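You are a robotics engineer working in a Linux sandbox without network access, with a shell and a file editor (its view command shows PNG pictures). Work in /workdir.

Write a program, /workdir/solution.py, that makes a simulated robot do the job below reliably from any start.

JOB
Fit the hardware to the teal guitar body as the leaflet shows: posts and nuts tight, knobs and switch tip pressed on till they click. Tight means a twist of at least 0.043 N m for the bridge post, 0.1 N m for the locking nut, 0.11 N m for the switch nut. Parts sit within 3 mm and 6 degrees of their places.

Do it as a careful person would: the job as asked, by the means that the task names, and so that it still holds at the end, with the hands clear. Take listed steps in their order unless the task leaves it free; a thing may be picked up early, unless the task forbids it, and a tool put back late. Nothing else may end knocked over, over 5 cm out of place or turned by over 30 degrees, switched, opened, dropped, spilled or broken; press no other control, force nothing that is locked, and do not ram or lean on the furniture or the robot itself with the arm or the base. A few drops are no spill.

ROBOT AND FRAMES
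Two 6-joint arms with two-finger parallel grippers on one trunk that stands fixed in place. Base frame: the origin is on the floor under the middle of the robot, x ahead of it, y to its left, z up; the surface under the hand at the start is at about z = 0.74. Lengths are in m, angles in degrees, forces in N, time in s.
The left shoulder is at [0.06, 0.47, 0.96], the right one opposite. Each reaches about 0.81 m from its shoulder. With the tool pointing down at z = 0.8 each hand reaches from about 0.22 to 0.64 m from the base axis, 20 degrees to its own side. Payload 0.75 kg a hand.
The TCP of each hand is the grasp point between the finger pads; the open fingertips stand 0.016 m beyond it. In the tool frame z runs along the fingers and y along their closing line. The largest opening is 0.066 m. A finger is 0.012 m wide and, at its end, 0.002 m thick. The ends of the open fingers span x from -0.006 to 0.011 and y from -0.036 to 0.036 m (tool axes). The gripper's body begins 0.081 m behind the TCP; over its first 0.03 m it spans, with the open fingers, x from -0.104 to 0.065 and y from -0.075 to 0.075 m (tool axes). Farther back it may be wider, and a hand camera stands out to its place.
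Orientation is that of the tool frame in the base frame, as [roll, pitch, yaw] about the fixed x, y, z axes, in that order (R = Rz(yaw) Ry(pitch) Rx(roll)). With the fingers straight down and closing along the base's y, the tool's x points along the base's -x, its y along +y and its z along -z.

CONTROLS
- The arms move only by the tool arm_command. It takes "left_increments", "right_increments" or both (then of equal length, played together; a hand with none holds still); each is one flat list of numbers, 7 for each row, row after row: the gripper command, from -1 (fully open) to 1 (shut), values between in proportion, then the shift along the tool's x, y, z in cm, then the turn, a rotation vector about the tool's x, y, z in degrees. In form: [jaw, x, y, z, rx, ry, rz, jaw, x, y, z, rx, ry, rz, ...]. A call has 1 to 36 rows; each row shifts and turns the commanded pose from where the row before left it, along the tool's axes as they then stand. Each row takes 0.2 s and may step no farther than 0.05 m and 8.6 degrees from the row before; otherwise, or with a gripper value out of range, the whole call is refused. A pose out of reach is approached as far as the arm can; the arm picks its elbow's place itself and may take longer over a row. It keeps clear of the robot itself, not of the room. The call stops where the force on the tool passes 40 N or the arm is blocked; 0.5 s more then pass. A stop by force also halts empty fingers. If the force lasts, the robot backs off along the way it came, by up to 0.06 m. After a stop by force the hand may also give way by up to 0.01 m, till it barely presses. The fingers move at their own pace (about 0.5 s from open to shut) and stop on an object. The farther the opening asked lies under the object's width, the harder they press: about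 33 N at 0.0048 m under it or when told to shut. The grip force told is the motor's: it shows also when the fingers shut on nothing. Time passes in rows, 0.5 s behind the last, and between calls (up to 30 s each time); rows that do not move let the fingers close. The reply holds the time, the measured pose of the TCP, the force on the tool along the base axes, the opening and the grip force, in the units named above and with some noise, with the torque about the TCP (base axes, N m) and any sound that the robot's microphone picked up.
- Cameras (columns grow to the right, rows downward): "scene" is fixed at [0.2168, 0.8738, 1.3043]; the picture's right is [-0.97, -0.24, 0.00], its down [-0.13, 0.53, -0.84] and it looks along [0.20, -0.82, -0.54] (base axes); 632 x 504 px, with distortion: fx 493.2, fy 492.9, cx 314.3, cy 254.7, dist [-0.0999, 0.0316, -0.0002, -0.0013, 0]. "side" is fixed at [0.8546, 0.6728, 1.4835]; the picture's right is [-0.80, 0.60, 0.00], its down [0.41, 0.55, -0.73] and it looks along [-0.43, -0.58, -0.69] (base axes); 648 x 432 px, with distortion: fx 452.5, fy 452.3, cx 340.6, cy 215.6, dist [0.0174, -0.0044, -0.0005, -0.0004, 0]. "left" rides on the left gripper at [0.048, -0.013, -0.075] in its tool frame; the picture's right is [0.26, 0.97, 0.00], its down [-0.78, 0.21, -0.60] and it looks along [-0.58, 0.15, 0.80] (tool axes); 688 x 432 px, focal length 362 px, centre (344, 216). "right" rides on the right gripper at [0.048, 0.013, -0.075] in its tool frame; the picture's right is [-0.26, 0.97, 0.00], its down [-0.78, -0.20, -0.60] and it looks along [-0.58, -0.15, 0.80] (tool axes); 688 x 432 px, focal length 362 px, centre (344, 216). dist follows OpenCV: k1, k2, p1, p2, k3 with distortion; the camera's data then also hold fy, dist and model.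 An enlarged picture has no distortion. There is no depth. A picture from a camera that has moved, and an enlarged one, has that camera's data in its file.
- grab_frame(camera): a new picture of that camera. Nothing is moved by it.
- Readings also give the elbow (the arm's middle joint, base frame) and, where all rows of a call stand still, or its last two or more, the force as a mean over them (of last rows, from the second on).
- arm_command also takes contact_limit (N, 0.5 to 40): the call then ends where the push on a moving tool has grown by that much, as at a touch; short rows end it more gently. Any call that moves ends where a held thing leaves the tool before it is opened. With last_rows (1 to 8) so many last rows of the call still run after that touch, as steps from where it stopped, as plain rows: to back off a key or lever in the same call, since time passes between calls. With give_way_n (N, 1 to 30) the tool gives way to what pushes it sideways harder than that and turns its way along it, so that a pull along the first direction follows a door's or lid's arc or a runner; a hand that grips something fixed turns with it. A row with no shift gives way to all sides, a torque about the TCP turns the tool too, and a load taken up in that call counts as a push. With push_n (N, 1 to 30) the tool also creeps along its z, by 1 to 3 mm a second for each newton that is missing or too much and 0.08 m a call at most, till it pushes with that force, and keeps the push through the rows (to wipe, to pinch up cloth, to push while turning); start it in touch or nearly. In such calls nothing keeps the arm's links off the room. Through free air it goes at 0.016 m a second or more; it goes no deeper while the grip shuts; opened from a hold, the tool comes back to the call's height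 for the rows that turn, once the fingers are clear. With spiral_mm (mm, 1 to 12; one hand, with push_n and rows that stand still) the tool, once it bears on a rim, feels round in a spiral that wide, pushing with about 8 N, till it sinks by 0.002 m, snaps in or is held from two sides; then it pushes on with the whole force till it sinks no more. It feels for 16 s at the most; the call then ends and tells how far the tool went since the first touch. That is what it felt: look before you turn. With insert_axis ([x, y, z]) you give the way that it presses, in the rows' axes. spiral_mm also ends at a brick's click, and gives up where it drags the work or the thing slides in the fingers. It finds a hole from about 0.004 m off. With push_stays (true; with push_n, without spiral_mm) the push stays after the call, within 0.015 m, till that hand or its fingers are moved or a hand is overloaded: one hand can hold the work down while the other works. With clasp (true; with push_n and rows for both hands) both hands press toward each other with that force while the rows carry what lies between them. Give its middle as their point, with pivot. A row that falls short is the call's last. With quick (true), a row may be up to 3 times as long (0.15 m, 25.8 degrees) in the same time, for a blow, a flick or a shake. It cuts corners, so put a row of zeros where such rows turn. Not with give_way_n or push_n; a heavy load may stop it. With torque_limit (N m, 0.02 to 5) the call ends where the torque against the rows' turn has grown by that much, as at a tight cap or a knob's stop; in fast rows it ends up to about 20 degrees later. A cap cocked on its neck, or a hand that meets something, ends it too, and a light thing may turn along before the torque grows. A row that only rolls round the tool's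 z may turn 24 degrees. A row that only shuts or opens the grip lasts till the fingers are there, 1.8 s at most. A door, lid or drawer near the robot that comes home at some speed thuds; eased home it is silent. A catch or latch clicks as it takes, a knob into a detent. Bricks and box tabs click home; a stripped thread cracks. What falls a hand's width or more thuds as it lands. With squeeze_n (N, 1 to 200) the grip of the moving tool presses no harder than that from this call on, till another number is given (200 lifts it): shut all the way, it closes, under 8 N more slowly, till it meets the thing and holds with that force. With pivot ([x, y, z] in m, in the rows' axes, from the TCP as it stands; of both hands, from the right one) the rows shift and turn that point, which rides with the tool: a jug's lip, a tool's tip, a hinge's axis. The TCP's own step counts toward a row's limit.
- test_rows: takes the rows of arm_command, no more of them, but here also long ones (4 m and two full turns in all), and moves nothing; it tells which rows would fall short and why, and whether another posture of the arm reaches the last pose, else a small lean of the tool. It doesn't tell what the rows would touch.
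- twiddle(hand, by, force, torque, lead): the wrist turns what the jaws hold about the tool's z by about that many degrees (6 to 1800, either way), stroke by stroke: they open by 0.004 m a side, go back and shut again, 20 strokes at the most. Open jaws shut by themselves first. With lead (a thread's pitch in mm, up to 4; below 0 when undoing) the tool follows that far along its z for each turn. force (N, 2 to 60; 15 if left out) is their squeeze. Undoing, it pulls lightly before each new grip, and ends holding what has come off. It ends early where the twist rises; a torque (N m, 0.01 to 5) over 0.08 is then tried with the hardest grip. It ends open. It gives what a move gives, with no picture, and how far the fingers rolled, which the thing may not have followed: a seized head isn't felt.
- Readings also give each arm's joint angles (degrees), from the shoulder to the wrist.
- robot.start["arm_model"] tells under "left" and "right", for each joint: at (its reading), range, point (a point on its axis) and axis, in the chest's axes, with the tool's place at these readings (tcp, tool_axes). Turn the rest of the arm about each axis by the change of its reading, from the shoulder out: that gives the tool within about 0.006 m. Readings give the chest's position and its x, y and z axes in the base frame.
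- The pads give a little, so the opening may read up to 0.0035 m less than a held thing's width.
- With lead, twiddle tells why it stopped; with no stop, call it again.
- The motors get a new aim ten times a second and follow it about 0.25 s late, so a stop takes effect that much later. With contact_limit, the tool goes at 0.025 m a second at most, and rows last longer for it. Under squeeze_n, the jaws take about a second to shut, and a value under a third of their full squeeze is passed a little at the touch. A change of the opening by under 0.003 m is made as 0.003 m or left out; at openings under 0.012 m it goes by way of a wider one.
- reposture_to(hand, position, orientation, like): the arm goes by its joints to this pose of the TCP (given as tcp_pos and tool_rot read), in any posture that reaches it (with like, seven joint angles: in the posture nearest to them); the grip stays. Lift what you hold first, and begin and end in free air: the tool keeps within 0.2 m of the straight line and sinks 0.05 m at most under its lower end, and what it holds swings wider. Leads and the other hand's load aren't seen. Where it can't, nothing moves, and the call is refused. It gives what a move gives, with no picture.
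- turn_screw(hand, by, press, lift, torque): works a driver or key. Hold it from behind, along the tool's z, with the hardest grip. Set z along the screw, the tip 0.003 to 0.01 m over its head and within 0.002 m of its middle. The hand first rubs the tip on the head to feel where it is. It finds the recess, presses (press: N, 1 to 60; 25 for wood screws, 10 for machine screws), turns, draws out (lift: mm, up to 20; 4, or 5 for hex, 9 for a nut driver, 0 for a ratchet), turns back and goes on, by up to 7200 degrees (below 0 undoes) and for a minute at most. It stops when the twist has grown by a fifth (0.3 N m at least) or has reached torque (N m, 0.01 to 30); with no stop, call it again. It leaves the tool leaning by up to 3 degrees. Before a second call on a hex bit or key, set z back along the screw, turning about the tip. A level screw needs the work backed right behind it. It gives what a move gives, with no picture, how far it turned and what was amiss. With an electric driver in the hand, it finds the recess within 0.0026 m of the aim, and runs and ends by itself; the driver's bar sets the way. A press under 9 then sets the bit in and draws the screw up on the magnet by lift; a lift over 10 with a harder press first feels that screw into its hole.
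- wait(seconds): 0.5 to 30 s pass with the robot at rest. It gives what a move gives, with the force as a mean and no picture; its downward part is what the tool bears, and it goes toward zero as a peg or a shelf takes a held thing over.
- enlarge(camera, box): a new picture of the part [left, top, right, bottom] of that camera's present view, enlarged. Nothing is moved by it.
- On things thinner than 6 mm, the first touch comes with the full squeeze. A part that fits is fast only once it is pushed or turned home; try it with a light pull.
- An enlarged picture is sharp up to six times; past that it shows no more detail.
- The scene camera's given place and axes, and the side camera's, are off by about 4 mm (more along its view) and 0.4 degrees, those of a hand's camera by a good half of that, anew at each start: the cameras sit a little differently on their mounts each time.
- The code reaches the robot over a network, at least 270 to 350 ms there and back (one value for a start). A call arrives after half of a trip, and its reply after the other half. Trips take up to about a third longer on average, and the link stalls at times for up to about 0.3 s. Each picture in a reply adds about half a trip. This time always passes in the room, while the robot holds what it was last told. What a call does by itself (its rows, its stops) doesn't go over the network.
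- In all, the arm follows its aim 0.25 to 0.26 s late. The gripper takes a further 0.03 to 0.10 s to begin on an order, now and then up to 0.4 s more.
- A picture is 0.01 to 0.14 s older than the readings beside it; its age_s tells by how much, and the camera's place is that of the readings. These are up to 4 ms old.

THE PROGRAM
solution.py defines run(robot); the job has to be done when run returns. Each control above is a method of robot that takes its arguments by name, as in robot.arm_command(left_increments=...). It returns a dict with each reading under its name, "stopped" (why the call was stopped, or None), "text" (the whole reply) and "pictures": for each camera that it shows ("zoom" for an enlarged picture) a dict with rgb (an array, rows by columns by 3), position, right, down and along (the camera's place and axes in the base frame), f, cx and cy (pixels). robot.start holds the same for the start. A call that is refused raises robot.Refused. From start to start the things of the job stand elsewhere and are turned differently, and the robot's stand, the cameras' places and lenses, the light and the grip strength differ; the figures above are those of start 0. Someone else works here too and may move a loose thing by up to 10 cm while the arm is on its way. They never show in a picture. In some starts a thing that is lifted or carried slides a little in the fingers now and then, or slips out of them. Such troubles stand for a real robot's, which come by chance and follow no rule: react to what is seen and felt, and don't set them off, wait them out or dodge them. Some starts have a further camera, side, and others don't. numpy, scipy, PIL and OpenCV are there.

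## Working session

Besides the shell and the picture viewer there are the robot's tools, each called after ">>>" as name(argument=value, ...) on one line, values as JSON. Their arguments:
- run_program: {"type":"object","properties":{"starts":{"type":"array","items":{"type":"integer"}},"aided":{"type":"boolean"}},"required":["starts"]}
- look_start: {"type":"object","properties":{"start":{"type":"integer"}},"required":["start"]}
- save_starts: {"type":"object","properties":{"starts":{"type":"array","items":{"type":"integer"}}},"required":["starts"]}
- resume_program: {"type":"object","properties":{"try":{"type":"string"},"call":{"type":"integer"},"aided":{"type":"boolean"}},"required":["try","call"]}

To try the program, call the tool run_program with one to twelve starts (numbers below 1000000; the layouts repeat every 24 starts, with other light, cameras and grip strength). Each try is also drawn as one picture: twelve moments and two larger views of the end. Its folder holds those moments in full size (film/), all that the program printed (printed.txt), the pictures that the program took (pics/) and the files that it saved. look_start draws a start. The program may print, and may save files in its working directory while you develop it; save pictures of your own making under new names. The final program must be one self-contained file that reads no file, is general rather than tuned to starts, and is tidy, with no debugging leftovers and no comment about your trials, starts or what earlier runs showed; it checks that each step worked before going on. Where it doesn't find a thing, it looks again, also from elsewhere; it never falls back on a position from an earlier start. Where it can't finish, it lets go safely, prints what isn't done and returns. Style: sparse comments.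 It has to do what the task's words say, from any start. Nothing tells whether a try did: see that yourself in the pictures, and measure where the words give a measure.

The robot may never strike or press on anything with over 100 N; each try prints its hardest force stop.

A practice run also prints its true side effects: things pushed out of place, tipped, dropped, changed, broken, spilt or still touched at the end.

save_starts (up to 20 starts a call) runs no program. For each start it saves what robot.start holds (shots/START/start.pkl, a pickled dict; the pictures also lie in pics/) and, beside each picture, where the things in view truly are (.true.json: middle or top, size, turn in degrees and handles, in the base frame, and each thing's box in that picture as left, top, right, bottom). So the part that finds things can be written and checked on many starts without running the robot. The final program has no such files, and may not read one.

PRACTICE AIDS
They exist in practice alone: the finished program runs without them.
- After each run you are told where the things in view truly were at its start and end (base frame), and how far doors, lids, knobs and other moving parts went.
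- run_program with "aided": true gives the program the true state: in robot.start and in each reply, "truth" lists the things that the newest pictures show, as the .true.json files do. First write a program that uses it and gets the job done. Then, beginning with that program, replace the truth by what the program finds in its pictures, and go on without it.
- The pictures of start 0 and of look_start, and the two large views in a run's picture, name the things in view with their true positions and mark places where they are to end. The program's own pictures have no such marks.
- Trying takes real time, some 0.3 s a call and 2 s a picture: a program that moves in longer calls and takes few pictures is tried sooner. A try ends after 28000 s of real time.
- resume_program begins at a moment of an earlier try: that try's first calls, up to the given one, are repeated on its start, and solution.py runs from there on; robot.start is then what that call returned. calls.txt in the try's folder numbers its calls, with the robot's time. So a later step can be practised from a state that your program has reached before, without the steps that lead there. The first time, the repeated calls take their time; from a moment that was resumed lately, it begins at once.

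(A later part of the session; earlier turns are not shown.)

```bash
cd /workdir; for n in 16 4 9 18; do echo "## $n"; grep -e bear -e settle -e ' stir' -e ' press' -e heard -e aim_by -e TROUBLE -e ===== -e ' spot' runs/025_start$n/out.txt | cut -c1-200 | tail -n 42; done
```

```text
## 16
[4 7s] ===== KNOBS
[6 10s]     spot 0s (P[433.1 393.1 750.1] tilt 0.2 yaw -9.5, 0.8476) s0 was P[433.  392.9 750.1] tilt 0.2 yaw -9.5
[16 26s]       aim_by 4s [-0.14  0.06  0.  ] s2
[23 36s]       settle 0s 8.136e-05 
[24 37s]           bear 6.0 got [ 0.16 -0.09 -0.47] z 792.9 turn [-0.02 -0.03  0.  ] F [-0.7  0.9 10.8] lead [ 0.25  0.32  0.35  0.14 -0.04  0.12]
[25 38s]           bear 8.5 got [ 0.18 -0.07 -0.22] z 792.7 turn [-0.16 -0.08  0.1 ] F [ 0.9  1.1 15. ] lead [0.29 0.68 0.37 0.05 0.12 0.13]
[26 40s]    >> arm_command heard: snap
[26 40s]           bear 11.0 got [ 0.28  0.1  -0.68] z 792.0 turn [-0.05  0.04  0.11] F [-3.8  2.8 15.6] lead [ 0.31  0.8  -0.24 -0.22  0.02  0.13]
[27 41s]     press 5s True 
[30 45s]     spot 0s (P[416.5 201.4 792.1] tilt 0.0 yaw -30.0, 0.844) s4 was P[416.3 201.6 791.8] tilt 0.0 yaw -30.0
[30 45s] ===== KNOBS
[32 49s]     spot 0s (P[588.8 306.9 749.3] tilt 0.1 yaw -18.1, 0.8619) s5 was P[588.9 306.9 749.3] tilt 0.1 yaw -18.2
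[41 64s]       aim_by 4s [-0.09 -0.11  0.  ] s7
[50 75s]       settle 0s 9.671e-05 
[51 77s]           bear 6.0 got [ 0.7  -0.31 -0.48] z 792.9 turn [-0.16 -0.16  0.02] F [-1.1 -0.8 12.2] lead [-0.13  0.24  0.14  0.04  0.07  0.06]
[52 78s]           bear 8.5 got [ 0.09 -0.14 -0.03] z 792.9 turn [0.04 0.05 0.02] F [-4.6  3.6 13.8] lead [-0.13  0.46 -0.37  0.04 -0.22  0.04]
[53 79s]    >> arm_command heard: snap
[53 79s]           bear 11.0 got [-0.5   0.28 -1.21] z 791.7 turn [0.09 0.16 0.03] F [-1.4  0.4 18.3] lead [-0.13  0.63  0.48 -0.02 -0.26  0.04]
[54 80s]     press 5s True 
[57 84s]     spot 0s (P[380.1 163.5 792.2] tilt 0.0 yaw -45.2, 0.851) s9 was P[380.  163.8 791.8] tilt 0.0 yaw -45.0
[57 84s] ===== TIPS
[59 92s]     spot 0s (P[677.7 280.8 744.4] tilt 89.4 yaw -168.8, 0.0887) s10 was P[674.9 289.8 744.4] tilt 89.4 yaw -169.8
[59 92s]   pick TROUBLE the switch tip is not where it was
[105 178s]     spot 0s (P[651.5 200.7 744.3] tilt 89.0 yaw 105.4, 0.7491) s34 was P[651.1 200.5 744.4] tilt 89.0 yaw 105.1
[113 197s]       aim_by 9s [0. 0. 0.] s35
[124 210s]     spot 0s (P[327.9   0.2 739.9] tilt 0.0 yaw 30.0, 0.8334) s37 was P[328.    0.  739.8] tilt 0.0 yaw 30.0
[127 220s]     spot 0s (P[328.    0.6 739.9] tilt 0.0 yaw 60.0, 0.8807) s38 was P[327.9   0.2 739.9] tilt 0.0 yaw 60.0
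[140 241s]       aim_by 5s [ 0.29 -0.1   0.  ] s40
[149 252s]           bear 2.0 got [ 0.01  0.07 -0.54] z 807.9 turn [ 0.1  -0.11  0.21] F [1.4 0.8 8.8] lead [ 0.33 -0.36  0.2  -0.22 -0.38  0.7 ]
[150 254s]           bear 4.5 got [ 0.32  0.17 -0.32] z 807.5 turn [ 0.16 -0.22  0.16] F [ 0.8 -0.4  9.2] lead [ 0.34  0.04 -0.27 -0.19  0.03  0.65]
[150 254s]       settle 2s 0.001421 
[155 264s]           bear 6.0 got [ 0.26 -0.05 -0.75] z 806.2 turn [ 0.18 -0.3   0.02] F [ 1.2  1.  12.5] lead [ 0.31  0.34  0.17 -0.12  0.09  0.47]
[156 265s]           bear 8.5 got [-0.06 -0.04  0.01] z 806.2 turn [-0.07 -0.25  0.02] F [-6.7 -6.  13.1] lead [ 0.23  0.64  0.07  0.13 -0.06  0.34]
[157 267s]           bear 11.0 got [-0.01 -0.05 -0.2 ] z 806.0 turn [ 0.05  0.08 -0.08] F [-5.  -3.5 14.5] lead [-0.04  0.77  0.69  0.04 -0.43 -0.15]
[158 268s]           bear 13.5 got [ 0.43  0.28 -1.25] z 804.7 turn [ 0.18 -0.14 -0.04] F [ 0.6  0.7 17.9] lead [-0.01  1.15  1.17 -0.2  -0.08 -0.13]
[159 269s]           bear 16.0 got [ 0.11 -0.08 -0.14] z 804.6 turn [-0.05 -0.11  0.04] F [-6.2 -3.5 19.4] lead [-0.03  1.57  0.9  -0.01 -0.14 -0.14]
[160 270s]    >> arm_command heard: snap
[160 270s]           bear 18.5 got [-0.89 -0.31 -9.14] z 795.5 turn [ 0.02  0.32 -0.12] F [-1.   0.3 15.5] lead [-0.03  1.2   0.77 -0.05  0.63 -0.17]
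[161 272s]     press 9s True 
[165 281s]         shot pressed 45 part at [ 564.17 -134.47  795.63]
[168 286s]     spot 0s (P[ 562.8 -135.1  801.9] tilt 0.0 yaw 29.8, 0.7229) s46 was P[ 563.7 -134.9  801.8] tilt 0.0 yaw 30.0
## 4
[4 7s] ===== TIPS
[6 13s]     spot 0s (P[699.  289.4 745.3] tilt 89.5 yaw 16.7, 0.7761) s0 was P[698.3 288.6 745.3] tilt 89.5 yaw 16.5
[15 32s]       aim_by 8s [0. 0. 0.] s1
[25 45s]     spot 0s (P[464.1 302.7 750.3] tilt 0.0 yaw 90.0, 0.8361) s3 was P[464.  304.  750.3] tilt 0.0 yaw 90.0
[27 53s]     spot 0s (P[464.3 302.8 750.4] tilt 0.0 yaw -30.0, 0.876) s4 was P[464.1 302.7 750.3] tilt 0.0 yaw -30.0
[40 78s]       aim_by 8s [0. 0. 0.] s5
[47 87s]     spot 0s (P[285.7 -19.8 740.1] tilt 0.0 yaw -120.0, 0.7524) s7 was P[284.  -20.  740.1] tilt 0.0 yaw -120.0
[50 97s]     spot 0s (P[285.5 -19.2 740.1] tilt 0.0 yaw 30.0, 0.906) s8 was P[285.7 -19.8 740.1] tilt 0.0 yaw 30.0
[60 116s]       aim_by 7s [-0.11  0.12  0.  ] s10
[70 128s]           bear 2.0 got [-0.86 -1.12 -2.33] z 806.6 turn [ 0.09  0.04 -0.15] F [-7.6 -3.8  4.8] lead [-0.2   0.13 -1.63  0.1   0.48  0.37]
[70 128s]       settle 1s 0.0002897 
[75 139s]           bear 6.0 got [-0.07  0.3  -1.87] z 804.7 turn [ 0.07 -0.08 -0.04] F [-0.4  0.9 10.2] lead [-0.18  0.41 -0.16 -0.03  0.1   0.3 ]
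[76 141s]           bear 8.5 got [-0.01 -0.01 -0.52] z 804.2 turn [ 0.04 -0.02 -0.04] F [-7.7 -4.8 13. ] lead [-0.18  0.8  -0.56 -0.06 -0.01  0.27]
[77 142s]           bear 11.0 got [-0.03 -0.27 -0.42] z 803.7 turn [ 0.   -0.   -0.19] F [-1.2 -1.  16.4] lead [-0.15  1.13  0.1  -0.07 -0.22  0.1 ]
[78 143s]    >> arm_command heard: snap
[78 143s]           bear 13.5 got [-0.55 -0.26 -5.17] z 798.6 turn [-0.07  0.23 -0.16] F [ 1.3  2.4 15.6] lead [-0.13  0.96  0.42 -0.15  0.06 -0.31]
[79 144s]     press 6s True 
[83 154s]         shot pressed 15 part at [ 518.94 -188.53  798.66]
[86 158s]     spot 0s (P[ 517.9 -188.6  802.1] tilt 0.0 yaw 30.0, 0.7341) s16 was P[ 518.1 -188.4  802.1] tilt 0.0 yaw 30.0
## 9
[4 7s] ===== TIPS
[6 13s]     spot 0s (P[470.3 479.3 754.8] tilt 86.7 yaw 2.1, 0.8193) s0 was P[470.8 479.4 754.8] tilt 86.7 yaw -0.4
[14 32s]       aim_by 8s [0. 0. 0.] s1
[22 42s]     spot 0s (P[420.2  13.  794.1] tilt 90.0 yaw 63.1, 0.7737) s3 was P[420.3  12.  794.1] tilt 90.0 yaw 63.4
[25 55s]     spot 0s (P[420.6  12.9 794. ] tilt 90.0 yaw 179.8, 0.8175) s4 was P[420.2  13.  794.1] tilt 90.0 yaw 179.7
[35 72s]       aim_by 6s [0.31 0.11 0.  ] s6
[46 87s]           bear 2.0 got [-0.01 -0.06 -0.31] z 807.6 turn [ 0.24 -0.23  0.13] F [-4.3 -3.6  4.1] lead [ 0.3  -0.1  -0.77 -0.27  0.09  0.75]
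[47 88s]           bear 4.5 got [ 0.05  0.   -0.2 ] z 807.4 turn [ 0.22 -0.16  0.04] F [-2.2 -1.6  5.5] lead [ 0.29  0.26 -0.5  -0.29  0.09  0.55]
[47 88s]       settle 2s 0.0007951 
[52 98s]           bear 6.0 got [ 0.07  0.08 -0.39] z 806.6 turn [ 0.18  0.07 -0.18] F [-0.6 -2.5  9.7] lead [ 0.28  0.39 -0.09  0.09 -0.24 -0.49]
[53 99s]           bear 8.5 got [ 0.1   0.06 -1.35] z 805.2 turn [ 0.33 -0.1  -0.02] F [-3.5 -2.1  9.5] lead [ 0.32  0.72 -0.19 -0.69  0.28  0.15]
[54 100s]    >> arm_command heard: snap
[54 100s]           bear 11.0 got [-0.19  0.2  -5.02] z 800.2 turn [ 0.22  0.14 -0.34] F [1.6 1.2 8.6] lead [ 0.24  0.74  0.03 -0.74  0.61  0.4 ]
[55 101s]     press 5s True 
[59 110s]         shot pressed 11 part at [563.84 -78.44 800.3 ]
[62 114s]     spot 0s (P[562.9 -82.  802.2] tilt 0.0 yaw 75.2, 0.691) s12 was P[563.9 -80.  802.3] tilt 0.0 yaw 75.0
## 18
[4 8s] ===== TIPS
[6 13s]     spot 0s (P[608.8 308.  751.7] tilt 85.0 yaw 0.4, 0.6819) s0 was P[608.7 308.  751.6] tilt 85.0 yaw 0.5
[14 33s]       aim_by 9s [0. 0. 0.] s1
[23 44s]     spot 0s (P[411.3 -11.9 793.8] tilt 90.0 yaw -26.2, 0.8102) s3 was P[412.   -8.3 793.9] tilt 90.0 yaw -26.6
[25 52s]     spot 0s (P[411.6 -11.3 793.8] tilt 90.0 yaw 90.2, 0.7547) s4 was P[411.3 -11.9 793.8] tilt 90.0 yaw 90.3
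[34 73s]       aim_by 8s [0. 0. 0.] s5
[45 87s]     spot 0s (P[402.   -2.  789.2] tilt 0.0 yaw -15.0, 0.8624) s7 was P[400.   0. 789.] tilt 0.0 yaw -15.0
[48 97s]     spot 0s (P[400.6  -2.4 789.2] tilt 0.0 yaw 59.8, 0.892) s8 was P[402.   -2.  789.2] tilt 0.0 yaw 60.0
[58 114s]       aim_by 4s [0.63 0.22 0.  ] s10
[70 129s]           bear 2.0 got [-0.03  0.1   0.01] z 808.8 turn [ 0.04 -0.11  0.07] F [-4.9 -3.   4.2] lead [ 0.27  0.1  -1.39  0.2   0.53  0.38]
[71 131s]           bear 4.5 got [ 0.02 -0.08 -0.12] z 808.7 turn [ 0.02 -0.06  0.07] F [-3.2 -1.1  7.6] lead [ 0.28  0.38 -1.14  0.19  0.47  0.4 ]
[71 131s]       settle 3s 0.002372 
[76 142s]           bear 6.0 got [-0.1  -0.12 -1.08] z 807.4 turn [-0.05  0.19 -0.11] F [1.3 0.  8.9] lead [ 0.3   0.31  0.23  0.02 -0.01  0.24]
[77 143s]           bear 8.5 got [-0.06  0.06  0.01] z 807.4 turn [-0.14  0.16 -0.03] F [6.6 2.6 3.5] lead [ 0.25 -1.14  0.51  0.08 -0.16 -0.43]
[78 144s]           bear 11.0 got [-0.03 -0.01 -0.01] z 807.4 turn [ 0.06 -0.01  0.04] F [4.6 0.6 4.2] lead [ 0.27 -0.62  0.3   0.14  0.28 -0.27]
[79 146s]    >> arm_command heard: snap
[79 146s]           bear 13.5 got [ 0.03 -0.09 -5.82] z 801.6 turn [-0.02 -0.06  0.02] F [ 5.8  2.6 14.5] lead [ 0.26  1.07  0.19 -0.08  1.07  0.33]
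[80 147s]     press 6s True 
[84 156s]         shot pressed 15 part at [ 564.19 -234.49  802.13]
[87 161s]     spot 0s (P[ 564.4 -234.6  802.1] tilt 0.0 yaw 29.8, 0.7772) s16 was P[ 565.1 -234.2  802. ] tilt 0.0 yaw 30.0
```

```bash
cd /workdir; grep -v nudge runs/025_start7/out.txt | cut -c1-200 | head -40
```

```text
[4 8s] ===== WASHERS
[4 8s]   plan_take 0s (left, P[482.8 311.3 759.8] tilt 180.0 yaw 164.6, P[ -3.3   0.  -14.7] tilt 0.0 yaw 0.0, 0.034) switch washer
[5 13s]     travel 5s  left q[20. 34. 92. -0. 54.  7.] open 48.1 sq 0
[6 13s]     spot 0s (P[482.8 311.6 759.8] tilt 180.0 yaw 164.7, 0.8019) s0 was P[482.8 311.3 759.8] tilt 180.0 yaw 164.6
[7 15s]     set_yaw 2s  miss [-0.68  0.91 -0.91] turn [ 0.05  0.4  -0.1 ]
[9 18s]     home 3s  miss [0.78 0.31 0.18]
[12 23s]     check_load 0s 0.8584 s1 grip [-2.56  0.16 -2.94] axis [-0.01  0.    1.  ] q[20. 33. 94. -0. 53.  7.] open 31.9 sq 9
[12 23s]   pick 15s  
[12 23s]   plan_place 0s Place(P[332.    0.  740.1] tilt 0.0 yaw 0.0) 
[13 30s]         travel 7s  left q[61. 51. 65.  0. 63. 77.] open 31.9 sq 10
[13 30s]       aim_by 7s [0. 0. 0.] s1
[14 30s]       check_load 0s 0.8025 s2 grip [-2.64  0.21 -2.76] axis [-0.01  0.01  1.  ] q[61. 51. 66.  0. 63. 77.] open 31.9 sq 10
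[15 32s]       set_yaw 2s  miss [ 0.1  -0.63 -0.33] turn [ 0.12  0.05 -0.15]
[21 41s]       home 8s  miss [ 0.1  -1.21  1.23]
[23 44s]       sink 3s  
[23 44s]     put 21s [0. 0. 0.] 
[25 46s]     let_go 2s  
[27 49s]     spot 0s (P[331.1   2.1 741.3] tilt 180.0 yaw -165.0, 0.6818) s3 was P[332.    0.  741.9] tilt 180.0 yaw -165.0
[27 49s]   set_down 26s  
[27 49s]   plan_take 0s  switch washer
[30 55s]   recover 6s  
[31 57s]       travel 2s  left q[58. 41. 74. 15. 57. 85.] open 55.9 sq 0
[33 63s]       travel 6s  left q[ 63.  18. 106. -11.  36. -66.] open 55.9 sq 0
[35 67s]       travel 4s  left q[  50.   39.   69.   17.   68. -161.] open 55.9 sq 0
[36 67s]     confirm 12s  
[36 67s]   search 12s  
[36 67s]   plan_take 0s  switch washer
[39 73s]   recover 6s  
[40 76s]       travel 3s  left q[ 50.  26.  92.  19.  54. -90.] open 63.8 sq 0
[42 81s]       travel 5s  left q[66. 32. 77. -6. 60. 39.] open 63.8 sq 0
[44 86s]       travel 5s  left q[ 67.  57.  39. -11.  77. 146.] open 63.8 sq 0
[45 86s]     confirm 12s  
[45 86s]   search 12s  
[45 86s]   plan_take 0s  switch washer
[48 92s]   recover 6s  
[49 95s]       travel 3s  left q[ 40.  47.  59.  27.  79. 144.] open 63.8 sq 0
[51 100s]       travel 5s  left q[50. 44. 71. 26. 64. 42.] open 63.8 sq 0
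[53 106s]       travel 7s  left q[ 56.  27. 102.  10.  31. -85.] open 63.8 sq 0
[54 106s]     confirm 14s  
[54 106s]   search 14s  
```

```bash
cd /workdir && wc -l src/*.py && cat src/p1_core.py src/p2_vision.py
```

```text
   409 src/p1_core.py
   242 src/p2_vision.py
   100 src/p3_models.py
   161 src/p4_calibrate.py
   198 src/p5_world.py
   122 src/p6_motion.py
   213 src/p7_find.py
   238 src/p8_plan.py
   350 src/p9_skills.py
   147 src/pA_job.py
  2180 total
"""Fits the hardware to the teal guitar body in the order of the leaflet."""
import itertools

import cv2
import numpy as np
from scipy.sparse import coo_matrix
from scipy.sparse.csgraph import connected_components
from scipy.spatial.distance import cdist
from scipy.spatial.transform import Rotation

MM = 0.001
UP = np.array([0., 0., 1.])
JOINTS = [0, 1, 3, 4, 5, 6]
WIDE = 0.066
BENCH = 0.74
rad, deg, norm = np.radians, np.degrees, np.linalg.norm


class Trouble(Exception):
    """A step did not work and may be tried again."""


def require(condition, complaint):
    if not condition:
        raise Trouble(complaint)


# ---------------------------------------------------------------- geometry

def unit(v):
    v = np.asarray(v, float)
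    return v / np.maximum(norm(v, axis=-1, keepdims=True), 1e-12)


def turn(v):
    return Rotation.from_rotvec(v).as_matrix()


def rotvec(R):
    return Rotation.from_matrix(R).as_rotvec()


def about(k, angle):
    c, s = np.cos(angle), np.sin(angle)
    i, j = (k + 1) % 3, (k + 2) % 3
    R = np.zeros(np.shape(angle) + (3, 3))
    R[..., k, k], R[..., i, i], R[..., j, j], R[..., j, i], R[..., i, j] = 1, c, c, s, -s
    return R


def flip(R):
    return np.swapaxes(R, -1, -2)


def apply(R, v):
    return (R @ np.asarray(v, float)[..., None])[..., 0]


def square(M):
    U, _, V = np.linalg.svd(M)
    return U @ V


def heading(a):
    return about(2, rad(a))[..., 0]


def bearing(v):
    return deg(np.arctan2(v[..., 1], v[..., 0]))


def wrap(a):
    return (a + 180) % 360 - 180


def angle_between(a, b):
    return deg(np.arccos(np.clip(np.sum(unit(a) * unit(b), -1), -1, 1)))


def hand_axes(yaw=0., lean=0., roll=0.):
    """Fingers down and swung forward by lean, the camera looking toward the bearing yaw."""
    return about(2, rad(yaw)) @ about(0, rad(roll)) @ about(1, rad(180 - np.asarray(lean, float)))


class Pose:
    def __init__(self, p=(0, 0, 0), R=np.eye(3)):
        self.p, self.R = np.array(p, float), np.array(R, float)

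    def __matmul__(self, other):
        if isinstance(other, Pose):
            return Pose(self.p + apply(self.R, other.p), self.R @ other.R)
        return self.p + apply(self.R, other)

    def __add__(self, shift):
        return Pose(self.p + shift, self.R)

    def __getitem__(self, i):
        shape = np.broadcast_shapes(self.p.shape[:-1], self.R.shape[:-2])
        return Pose(np.broadcast_to(self.p, shape + (3,))[i], np.broadcast_to(self.R, shape + (3, 3))[i])

    @property
    def inv(self):
        return Pose(-apply(flip(self.R), self.p), flip(self.R))

    @property
    def axis(self):
        return self.R[..., 2]

    def turned(self, R, point):
        return Pose(point + apply(R, self.p - point), R @ self.R)


# ---------------------------------------------------------------- pictures

def gradients(rgb):
    gx, gy = (cv2.Sobel(rgb, cv2.CV_32F, *d, scale=1 / 8) for d in ((1, 0), (0, 1)))
    return np.dstack([cv2.transform(a * b, np.full((1, 3), 1 / 3)) for a, b in ((gx, gx), (gx, gy), (gy, gy))])


class Picture:
    copies = {}

    def __init__(self, rgb, f, centre, pose):
        self.rgb, self.f, self.c, self.pose = rgb, f, np.array(centre, float), pose
        self.fingers, self.levels = [], {}

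    def project(self, X):
        c = (np.asarray(X) - self.pose.p) @ self.pose.R
        return c[..., :2] / np.maximum(c[..., 2:], 1e-4) * self.f + self.c

    def ray(self, uv):
        uv = (np.asarray(uv, float) - self.c) / self.f
        return np.concatenate([uv, np.ones_like(uv[..., :1])], -1) @ self.pose.R.T

    def on_level(self, uv, z):
        d = self.ray(uv)
        return self.pose.p + d * (z - self.pose.p[2]) / np.minimum(d[..., 2:], -1e-3)

    def grain(self, X):
        """Size of a pixel at X."""
        return max((X - self.pose.p) @ self.pose.axis, 0.02) / self.f

    def free(self):
        """Mask of what the fingers leave in view."""
        if 'free' not in self.levels:
            mask = np.zeros(self.rgb.shape[:2], np.uint8)
            mask[2:-2, 2:-2] = 1
            for corners in self.fingers:
                uv = np.clip(corners[:, :2] / np.maximum(corners[:, 2:], 5 * MM) * self.f + self.c, -3e4, 3e4)
                cv2.fillConvexPoly(mask, cv2.convexHull(uv.astype(np.int32)), 0)
            self.levels['free'] = mask
        return self.levels['free']

    def sees(self, X):
        uv = np.round(self.project(X)).astype(int)
        h, w = self.rgb.shape[:2]
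        return self.free()[np.clip(uv[..., 1], 0, h - 1), np.clip(uv[..., 0], 0, w - 1)] > 0

    def shrunk(self, factor):
        """A smaller copy that carries its colour gradients; the latest copies are kept."""
        key = self, max(0, int(round(2 * np.log2(factor))))
        small = self.copies.pop(key, None)
        if small is None:
            s = 2 ** (-key[1] / 2)
            whole = max(1, int(0.5 / s))
            rows, columns = np.array(self.rgb.shape[:2]) // whole
            coarse = cv2.resize(self.rgb[:rows * whole, :columns * whole].astype(np.float32), (columns, rows), interpolation=cv2.INTER_AREA)
            blurred, shift = cv2.GaussianBlur(coarse, (0, 0), 0.8 / s / whole), s * (whole - 1) / 2
            frame, size = np.array([[s * whole, 0, shift], [0, s * whole, shift]]), (int(self.rgb.shape[1] * s), int(self.rgb.shape[0] * s))
            small = Picture(cv2.warpAffine(blurred, frame, size, borderMode=cv2.BORDER_REPLICATE), self.f * s, self.c * s, None)
            small.fingers, small.tensor = self.fingers, gradients(small.rgb)
            while sum(p.rgb.size for p in self.copies.values()) > 3e6 or len(self.copies) > 60:
                del self.copies[next(iter(self.copies))]
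        small.pose, self.copies[key] = self.pose, small
        return small


# ---------------------------------------------------------------- arms

class Arm:
    LOW = rad([-120, -60, 22, -140, 12, -169])
    HIGH = rad([120, 70.5, 150, 140, 122, 169])
    STIFFNESS = np.array([245, 245, 245, 120, 140, 10])

    def __init__(self, bot, side):
        self.bot, self.side, self.sign = bot, side, 1 if side == 'right' else -1
        start = bot.robot.start
        model = start['arm_model'][side]
        points, q = np.array(model['point']), rad(model['at'])[JOINTS]
        self.shoulder = points[1] + start['chest position']
        upper = points[3] - points[1]
        self.links = norm(upper), norm(points[5] - points[3]), norm(model['tcp'] - points[5])
        self.crank = np.arctan2(upper @ heading(deg(self.sign * q[0])), upper[2]) - q[1]
        tool = Pose(np.add(model['tcp'], start['chest position']), square(np.array(model['tool_axes']).T))
        self.lens = tool.inv @ camera_pose(start['pictures'][side])
        self.offset, self.mount = np.zeros(6), np.zeros(6)
        self.jaw, self.held = -1., None
        self.read(start)
        self.aim, self.bias = self.q.copy(), np.zeros((2, 6))

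    def skeleton(self, q):
        swing = about(2, self.sign * q[..., 0])
        elbow = self.shoulder + self.links[0] * (swing @ about(1, q[..., 1] + self.crank))[..., 2]
        R = swing @ about(1, q[..., 1] + q[..., 2])
        wrist = elbow + self.links[1] * R[..., 2]
        R = R @ about(2, self.sign * q[..., 3]) @ about(1, q[..., 4]) @ about(2, self.sign * q[..., 5])
        return elbow, wrist, Pose(wrist + self.links[2] * R[..., 2], R)

    def forward(self, q):
        return self.skeleton(np.asarray(q))[2]

    def inverse(self, pose):
        a, b, c = self.links
        w = pose.p - c * pose.axis - self.shoulder
        swing, d = np.arctan2(w[..., 1], w[..., 0]), norm(w, axis=-1)
        bend = np.arccos(np.clip((d * d - a * a - b * b) / (2 * a * b), -1, 1))
        lift = np.arccos(w[..., 2] / d) - np.arctan2(b * np.sin(bend), a + b * np.cos(bend))
        M = flip(about(2, swing) @ about(1, lift + bend)) @ pose.R
        return np.stack([self.sign * swing, lift - self.crank, bend + self.crank,
                         self.sign * np.arctan2(M[..., 1, 2], M[..., 0, 2]), np.arccos(np.clip(M[..., 2, 2], -1, 1)),
                         self.sign * np.arctan2(M[..., 2, 1], -M[..., 2, 0])], -1)

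    def tool(self, q=None):
        """Where the tool truly is at these readings."""
        return self.forward((self.q if q is None else q) + self.offset)

    def solve(self, pose):
        return self.inverse(pose) - self.offset

    def room(self, q):
        """Degrees to the nearest joint limit, or about so many to where the wrist would meet the trunk."""
        reach = self.links[0] * np.sin(q[..., 1:2] + self.crank) + self.links[1] * np.sin(q[..., 1:2] + q[..., 2:3])
        wrist = self.shoulder + reach * heading(deg(self.sign * q[..., 0]))
        return np.minimum(deg(np.minimum(q - self.LOW, self.HIGH - q).min(-1)), 500 * (norm(wrist[..., :2], axis=-1) - 0.18))

    def eye(self):
        return Pose(self.lens.p + self.mount[:3], turn(self.mount[3:]) @ self.lens.R)

    def jacobian(self, q):
        here, there = self.forward(q), self.forward(q + 1e-5 * np.eye(6))
        return np.c_[there.p - here.p, rotvec(there.R @ here.R.T)].T / 1e-5

    def leverage(self, q, point):
        """How each joint moves a point of the tool."""
        J = self.jacobian(q + self.offset)
        return J[:3] + np.cross(J[3:].T, self.tool(q).R @ point).T

    def read(self, reply):
        s = self.side
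        q = rad(reply[s + '_joint angles'])[JOINTS]
        pose = self.forward(q)
        seen = Rotation.from_euler('xyz', reply[s + '_tool_rot'], degrees=True).as_matrix()
        weight = np.array([8, 8, 8, 1, 1, 1.])
        miss = np.r_[reply[s + '_tcp_pos'] - pose.p, rotvec(seen @ pose.R.T)]
        A = np.vstack([self.jacobian(q) * weight[:, None], np.eye(6)])
        self.q = q + np.linalg.lstsq(A, np.r_[miss * weight, np.zeros(6)], rcond=None)[0]
        self.opening, self.squeeze = reply[s + '_opening'], reply[s + '_grip_force']
        self.force = np.array(reply.get(s + '_mean force', reply[s + '_contact_force']))
        self.torque = np.array(reply[s + '_torque'])

    def rows(self, path):
        """Tool increments along a list of joint aims; a number in the list sets the jaw's opening."""
        rows = []
        for q in path:
            if np.ndim(q) == 0:
                self.jaw = float(np.clip(1 - 2 * q / WIDE, -1, 1))
                continue
            n = 1
            while True:
                poses = self.forward(np.linspace(self.aim, q, n + 1))
                steps = poses[:-1].inv @ poses[1:]
                if norm(steps.p, axis=1).max() < 0.049 and deg(norm(rotvec(steps.R), axis=1)).max() < 8.5:
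                    break
                n += 1
            rows += np.c_[np.full(n, self.jaw), steps.p * 100, deg(rotvec(steps.R))].tolist()
            self.aim = np.array(q)
        return rows

    def play(self, path, **options):
        rows = self.rows(path)
        for i in range(0, len(rows), 36):
            reply = self.bot.call('arm_command', **{self.side + '_increments': np.ravel(rows[i:i + 36]).tolist()}, **options)
            if reply['stopped'] or self.side + ' hand out of reach' in reply['text']:
                self.jaw = rows[i:i + 36][-1][0]
                self.reset()
                break
        return reply

    def relax(self):
        """Takes the aim back, so that it just holds the arm where it is."""
        self.play([self.q + self.lags(self.q).mean(0)])

    def reset(self):
        """Like relax, when it is not known where the robot aims."""
        self.aim = self.q + self.lags(self.q).mean(0)
        pose = self.forward(self.aim)
        try:
            self.bot.call('reposture_to', hand=self.side, position=pose.p.tolist(), like=np.insert(deg(self.aim), 2, 0).tolist(),
                          orientation=Rotation.from_matrix(pose.R).as_euler('xyz', degrees=True).tolist())
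        except self.bot.robot.Refused as refusal:
            print(refusal)

    def lags(self, q):
        """How far each joint's aim must lead to turn it down and to turn it up, for sag and friction."""
        reach = norm((self.skeleton(q)[1] - self.shoulder)[:2])
        sag = rad([0, -0.32 - 1.9 * reach, -0.55, 0, -0.12, 0])
        friction = rad([0.25, 0.42 + 0.85 * reach, 0.42, 0.14, 0.1, 0.33])
        return np.array([sag - friction, sag + friction]) + self.bias

    def strain(self):
        """How far the aim lies beyond the tool, more than sag and friction account for."""
        lead = self.aim - self.q
        return self.jacobian(self.q)[:3] @ (lead - np.clip(lead, *self.lags(self.q)))

    def learn(self, before, gain):
        moved = np.array([self.q - before < -rad(0.08), self.q - before > rad(0.08)])
        miss = np.clip(self.aim - self.q - self.lags(self.q), -rad(0.5), rad(0.5)) * moved
        self.bias = self.bias + gain * (0.6 * miss + 0.4 * miss.sum(0))

    def move(self, goals, gain=0., rest=1, push=0.):
        """Goes through joint goals, aiming ahead of each and pushing straight down by push; a number among them sets the jaw's opening."""
        path, before, last, lead = [], self.q, self.q, self.aim - self.q
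        for goal in goals:
            if np.ndim(goal):
                down, up = self.lags(goal)
                lead = np.where(abs(goal - last) < rad(0.03), np.clip(lead, down, up), np.where(goal > last, up, down))
                before, last, goal = last, goal, goal + lead - (push and push * self.leverage(goal, PAD)[2] / self.STIFFNESS)
            path.append(goal)
        reply = self.play(path + path[-1:] * rest)
        if not reply['stopped']:
            self.learn(self.q - (last - before) * 3, gain)
        return reply

    def nudge(self, point, shift, way, gain=0.5, give=1.5 * MM):
        """Shifts a point of the tool without turning the aim, which keeps the robot's own solver steady.

        The three big joints are aimed through their dead bands; along way the point may miss by about give."""
        J = self.jacobian(self.aim)
        follow = np.vstack([np.eye(3), -np.linalg.solve(J[3:, 3:], J[3:, :3])])
        J = self.leverage(self.q, point)
        weight = (np.eye(3) - np.outer(way, way)) / (0.3 * MM) + np.outer(way, way) / give
        down, up = self.lags(self.q)[:, :3]
        lead = np.clip((self.aim - self.q)[:3], down, up)
        steps, best = np.arange(-60, 61) / 60 * (rad(2.2) + 4 * norm(shift)), np.zeros(3)
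        for joints in ([0], [1, 2], [0], [1, 2]):
            aims = np.tile(best, (len(steps) ** len(joints), 1))
            aims[:, joints] = np.stack(np.meshgrid(*[steps] * len(joints)), -1).reshape(-1, len(joints))
            dq = aims @ follow.T
            dq[:, :3] = lead + aims - np.clip(lead + aims, down, up)
            doubt = (aims - dq[:, :3]) / (up - down) * (0.3 + 1.2 * (dq[:, :3] != 0))
            best = aims[(np.sum(((dq @ J.T - shift) @ weight) ** 2, 1) + np.sum(doubt ** 2 * (0.5, 4, 1.5), 1)).argmin()]
        if best.any():
            before, aim = self.q, self.inverse(Pose(self.forward(self.aim + follow @ best).p, self.forward(self.aim).R))
            require(not self.play(np.linspace(self.aim, aim, 3 + int(norm(shift) / (3 * MM)))[1:])['stopped'], 'the hand was stopped')
            self.learn(before, gain)

    def grip(self, opening, **options):
        return self.play([opening, self.aim], **options)

    def look(self, at=None, half=0., at_load=False):
        """A picture from the hand camera, enlarged to half a height of half round the point at."""
        if at is None:
            data = self.bot.call('grab_frame', camera=self.side)['pictures'][self.side]
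        else:
            c = (self.tool() @ self.eye()).inv @ at
            c[2] = max(c[2], 0.03)
            h = np.clip(half * 362 / c[2], 36, 215)
            w = h * 688 / 432
            u, v = np.clip(344 + 362 * c[0] / c[2], w, 688 - w), np.clip(216 + 362 * c[1] / c[2], h, 432 - h)
            box = [float(x) for x in (u - w, v - h, u + w, v + h)]
            data = self.bot.call('enlarge', camera=self.side, box=box)['pictures']['zoom']
        self.q = self.inverse(camera_pose(data) @ self.lens.inv)
        picture = Picture(data['rgb'], data['f'], (data['cx'] - 0.5, data['cy'] - 0.5), None)
        picture.arm, picture.q, picture.opening, picture.fingers = self, self.q.copy(), self.opening, self.masks(not at_load)
        return self.place_picture(picture)

    def place_picture(self, picture):
        picture.tool = self.tool(picture.q)
        picture.pose = picture.tool @ self.eye()
        return picture

    def masks(self, load=True):
        """Corners of what stands in the camera's view, in its frame."""
        return [self.eye().inv @ corners for corners in finger_hulls(self.opening) + self.load() * load]

    def load(self):
        return [self.held.grip @ self.held.kind.shape.corners] if self.held else []


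def camera_pose(data):
    return Pose(data['position'], square(np.array([data['right'], data['down'], data['along']]).T))


class Bot:
    def __init__(self, robot):
        self.robot, self.calls, self.clicks = robot, 0, 0
        self.left, self.right = self.arms = Arm(self, 'left'), Arm(self, 'right')

    def call(self, name, **arguments):
        reply = getattr(self.robot, name)(**arguments)
        self.calls += 1
        self.clicks += any(sound in reply.get('text', '').partition('heard')[2] for sound in ('snap', 'click'))
        if 'clock' in reply:
            for arm in self.arms:
                arm.read(reply)
        return reply

    def nearer(self, X):
        return min(self.arms, key=lambda arm: norm(X - arm.shoulder))


# ---------------------------------------------------------------- edge models

class Turned:
    """A solid of revolution, from its outline of (radius, height) in mm, walked with the inside on the left."""

    def __init__(self, outline, faint=()):
        self.outline = np.array(outline, float) * MM
        self.faint, self.cache = faint, {}
        self.radius, self.height = self.outline.max(0)
        self.solid = np.zeros((600, 250), np.uint8)
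        cv2.fillPoly(self.solid, [np.round(self.outline * 1e4 + [10, 100]).astype(np.int32)], 1)
        self.solid[:, :11] = self.solid[:, 11:12]
        self.solid = cv2.erode(self.solid, np.ones((3, 3), np.uint8))
        r, z = resample(self.outline, 0.7 * MM)[0].T
        self.cloud = np.vstack([circle(0, 0, z, r, 8 + int(9000 * r)) for r, z in zip(r, z)])
        self.corners = np.vstack([circle(0, 0, z, r, 12) for r, z in cv2.convexHull(np.float32(self.outline))[:, 0] if r > 0])

    def edges(self, eye, step):
        """Points and tangents of the creases and silhouettes that show from eye."""
        eye = eye - UP * self.height / 2
        key = tilt, far, step = 4 * round(deg(np.arctan2(np.hypot(*eye[:2]), eye[2])) / 4), round(np.log2(norm(eye))), step
        if key not in self.cache:
            self.cache[key] = self.trace(about(1, rad(tilt)) @ UP * 2. ** far + UP * self.height / 2, step)
        return self.cache[key] @ about(2, -np.arctan2(eye[1], eye[0]))

    def trace(self, eye, step):
        points, tangents = [], []
        for i, ((r, z), (r1, z1)) in enumerate(zip(self.outline, np.roll(self.outline, -1, 0))):
            if r > 0 and i not in self.faint:
                a = np.linspace(0, 2 * np.pi, max(8, int(2 * np.pi * r / step)), endpoint=False)
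                points.append(np.c_[r * np.cos(a), r * np.sin(a), np.full(len(a), z)])
                tangents.append(np.c_[-np.sin(a), np.cos(a), 0 * a])
            if z1 - z > 0.9 * MM and r > 0:
                c = (r + (r1 - r) / (z1 - z) * (eye[2] - z)) / max(norm(eye[:2]), 1e-6)
                n = max(1, int(np.hypot(r1 - r, z1 - z) / step))
                for side in (-1, 1) if abs(c) < 1 else ():
                    out = heading(bearing(eye) + side * deg(np.arccos(c)))
                    foot, along = out * r + UP * z, out * (r1 - r) + UP * (z1 - z)
                    points.append(foot + along * (np.arange(n)[:, None] + 0.5) / n)
                    tangents.append(np.tile(unit(along), (n, 1)))
        edges = np.array([np.vstack(points), np.vstack(tangents)])
        return edges[:, ~self.hides(edges[0], eye)]

    def hides(self, points, eye):
        march = np.r_[0.2, 0.4, 0.7, np.arange(1, 36, 0.7)] * MM
        X = points[:, None] + unit(eye - points)[:, None] * march[:, None]
        r = np.clip(np.hypot(X[..., 0], X[..., 1]) * 1e4 + 10.5, 0, 249).astype(int)
        return self.solid[np.clip(X[..., 2] * 1e4 + 100.5, 0, 599).astype(int), r].any(1)


class Drawn:
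    """Closed curves that show from above, in mm; walls are counter-clockwise curves that show where they face the eye."""

    def __init__(self, *curves, walls=()):
        self.curves, self.walls, self.cache = curves, walls, {}

    def edges(self, eye, step):
        if step not in self.cache:
            found = [(*resample(np.array(c) * MM, step), i >= len(self.curves)) for i, c in enumerate([*self.curves, *self.walls])]
            self.cache[step] = [np.concatenate(a) for a in zip(*[(p, t, np.full(len(p), wall)) for p, t, wall in found])]
        points, tangents, wall = self.cache[step]
        seen = ~wall | (np.sum(np.cross(tangents, UP) * unit(eye - points), 1) > 0.1)
        return points[seen], tangents[seen]


class Flat(Drawn):
    """A flat part: its outline at the top, further tiers of its body, and other curves that show on it."""

    def __init__(self, outline, *marks, tiers=(), walls=()):
        super().__init__(outline, *tiers, *marks, walls=walls)
        tops = [np.array(c) * MM for c in (outline, *tiers)]
        self.radius, self.height = norm(tops[0][:, :2], axis=1).max(), tops[-1][0, 2]
        self.cloud = np.vstack([filled(c) for c in tops])
        rim = resample(tops[0], 6 * MM)[0]
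        self.corners = np.vstack([rim, rim * (1, 1, 0), *tops[1:]])


class Group:
    """Shapes at their places, in mm."""

    def __init__(self, *members):
        self.members = [(shape, np.array(at, float) * MM) for shape, at in members]

    def edges(self, eye, step):
        found = []
        for shape, at in self.members:
            points, tangents = shape.edges(eye - at, step)
            edges = np.c_[points + at, tangents]
            for other, there in self.members:
                if isinstance(other, Turned) and there is not at and norm((there - at)[:2]) < 10 * MM:
                    edges = edges[~other.hides(edges[:, :3] - there, eye - there)]
            found.append(edges)
        return np.split(np.vstack(found), 2, 1)


class Above:
    """What shows of a shape above a height in mm."""

    def __init__(self, shape, z):
        self.shape, self.z = shape, z * MM

    def edges(self, eye, step):
        edges = np.array(self.shape.edges(eye, step))
        return edges[:, edges[0, :, 2] > self.z]


def resample(curve, step):
    """Evenly spaced points and tangents of a closed curve."""
    closed = np.vstack([curve, curve[:1]])
    run = np.r_[0, np.cumsum(norm(np.diff(closed, axis=0), axis=1))]
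    n = max(6, int(run[-1] / step))
    s = (np.arange(n) + 0.5) * run[-1] / n
    i = np.searchsorted(run, s) - 1
    along = unit(closed[i + 1] - closed[i])
    return closed[i] + along * (s - run[i])[:, None], along


def filled(curve, step=0.7 * MM):
    """Points that cover the inside of a level curve."""
    low = curve.min(0)
    cells = np.round((curve - low)[:, 1::-1] / step).astype(np.int32)
    inside = np.argwhere(cv2.fillPoly(np.zeros(cells.max(0)[::-1] + 1, np.uint8), [cells], 1))
    return low + np.c_[inside, 0 * inside[:, 0]] * step


def level(points, z):
    return np.c_[np.array(points, float)[:, :2], np.full(len(points), z)]


def circle(x, y, z, r, n=32):
    a = np.linspace(0, 2 * np.pi, n, endpoint=False)
    return np.c_[x + r * np.cos(a), y + r * np.sin(a), 0 * a + z]


def oblong(x, y, z, length, width, corner):
    a = rad(np.arange(4)[:, None] * 90 + np.linspace(0, 90, 9)).ravel()
    sx, sy = np.repeat([1, -1, -1, 1], 9), np.repeat([1, 1, -1, -1], 9)
    points = np.c_[x + sx * (length / 2 - corner) + corner * np.cos(a), y + sy * (width / 2 - corner) + corner * np.sin(a), 0 * a + z]
    return points[norm(points - np.roll(points, 1, 0), axis=1) > 1e-6]


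# ---------------------------------------------------------------- fitting

def edge_strength(tensor, nx, ny):
    across = tensor[..., 0] * nx * nx + 2 * tensor[..., 1] * nx * ny + tensor[..., 2] * ny * ny
    along = tensor[..., 0] + tensor[..., 2] - across
    return np.maximum(np.sqrt(np.maximum(across, 0)) - 1.5 * np.sqrt(np.maximum(along, 0)), 0)


def saturate(strength):
    return strength ** 2 / (strength ** 2 + 5.)


def outline_in(picture, shape, pose, step):
    """The model's edge points in the room and in the picture, with their normals there."""
    points, tangents = shape.edges(pose.inv @ picture.pose.p, step)
    X = pose @ points
    uv = picture.project(X)
    t = unit(picture.project(X + tangents @ pose.R.T * 1e-4) - uv)
    return X, uv, np.c_[t[:, 1], -t[:, 0]]


def probe(picture, shape, pose, slack, step, within=1.):
    """Seeks the nearest picture edge across each model edge; gives its distance and how well it matches."""
    small = picture.shrunk(slack / 1.6 / picture.grain(pose.p))
    X, uv, n = outline_in(small, shape, pose, step)
    seen = small.sees(X) & (norm(X - picture.pose.p, axis=1) < within)
    X, uv, n = X[seen], uv[seen], n[seen]
    if len(X) < 6:
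        return None
    grain = (X - small.pose.p) @ small.pose.axis / small.f
    spread = max(slack / np.median(grain), 0.7)
    offsets = np.linspace(-3, 3, 19) * spread
    taps = (uv[:, None] + n[:, None] * offsets[:, None]).astype(np.float32)
    s = edge_strength(cv2.remap(small.tensor, taps, None, cv2.INTER_LINEAR), n[:, :1], n[:, 1:])
    a, b, c = s[:, :-2], s[:, 1:-1], s[:, 2:]
    d = offsets[1:-1] + spread / 3 * np.clip(0.5 * (a - c) / np.minimum(a - 2 * b + c, -1e-6), -0.5, 0.5)
    match = saturate(b) * ((b >= a) & (b >= c)) * np.exp(-0.5 * (d / spread) ** 2)
    i = np.arange(len(X)), match.argmax(1)
    across = n @ small.pose.R[:, :2].T
    rays = X - small.pose.p
    slope = across - small.pose.axis * (np.sum(across * rays, 1) / (rays @ small.pose.axis))[:, None]
    return X, slope, d[i] * grain, match[i], seen.mean()


def freedom(*ways):
    """Rows of (shift, turn) that a fit may use, each scaled to one standard deviation."""
    return np.array([np.r_[way * size, 0, 0, 0] if kind == 'shift' else np.r_[0, 0, 0, way * rad(size)]
                     for kind, way, size in ((k, np.array(w, float), s) for k, w, s in ways)])


def level_freedom(shift=0.01, height=0., yaw=0.):
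    return freedom(('shift', (1, 0, 0), shift), ('shift', (0, 1, 0), shift), ('shift', UP, height), ('turn', UP, yaw))


def fit(pictures, shape, pose, ways, slacks=(0.8, 0.5, 0.3, 0.2, 0.15), step=0.6 * MM, pivot=None):
    """Refines a pose against the pictures; gives it with the share of its edges that match and that show."""
    start, x = pose, np.zeros(len(ways))
    pivot = start.p if pivot is None else pivot
    for slack in [*slacks, slacks[-1]]:
        found = [f for f in (probe(p, shape, pose, slack * MM, step) for p in pictures) if f]
        if not found:
            return start, 0., 0.
        X, slope, d, match = (np.concatenate([f[k] for f in found]) for k in range(4))
        A = np.c_[slope, np.cross(X - pivot - (x @ ways)[:3], slope)] @ ways.T
        dx = np.zeros(len(ways))
        for _ in range(3):
            w = match / (1 + ((d - A @ dx) / (0.6 * slack * MM)) ** 2) / (2 * slack * MM) ** 2
            dx = np.linalg.solve(A.T * w @ A + np.eye(len(ways)), A.T @ (w * d) - x)
        x += dx
        move = x @ ways
        pose = start.turned(turn(move[3:]), pivot) + move[:3]
    return pose, float(match.mean()), float(np.mean([f[4] for f in found]))


def responses(small):
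    """For twelve directions, how much more of an edge each pixel shows than its surroundings."""
    if 'responses' not in small.levels:
        maps = np.float32([saturate(edge_strength(small.tensor, np.cos(a), np.sin(a))) for a in np.arange(12) * np.pi / 12])
        maps = np.where(small.free() > 0, maps - cv2.blur(maps.mean(0), (7, 7)), np.float32(0.12))
        small.levels['responses'] = np.pad(maps, ((0, 0), (100, 100), (100, 100)), constant_values=0.05)
    return small.levels['responses']


def scores(small, uv, normals, r):
    """The summed response under these edge pixels, for each shift of up to r pixels."""
    windows = np.lib.stride_tricks.sliding_window_view(responses(small), (2 * r + 1,) * 2, (1, 2))
    u, v = np.clip(np.round(uv).astype(int) + 100 - r, 0, np.array(windows.shape[2:0:-1]) - 1).T
    return windows[np.round(np.arctan2(normals[:, 1], normals[:, 0]) * 12 / np.pi).astype(int) % 12, v, u].sum(0)


def slide(picture, shape, pose, reach, grain=0.45 * MM, step=1. * MM):
    """Slides the model's picture about by up to reach; gives the best score and the pose on the same level."""
    small = picture.shrunk(grain / picture.grain(pose.p))
    X, uv, n = outline_in(small, shape, pose, step)
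    r = int(min(reach / small.grain(pose.p), 48)) + 1
    _, best, _, at = cv2.minMaxLoc(scores(small, uv, n, r))
    middle = X.mean(0)
    moved = small.on_level(small.project(middle) + at - r, middle[2])
    return best / len(X), pose + (moved - middle)
```

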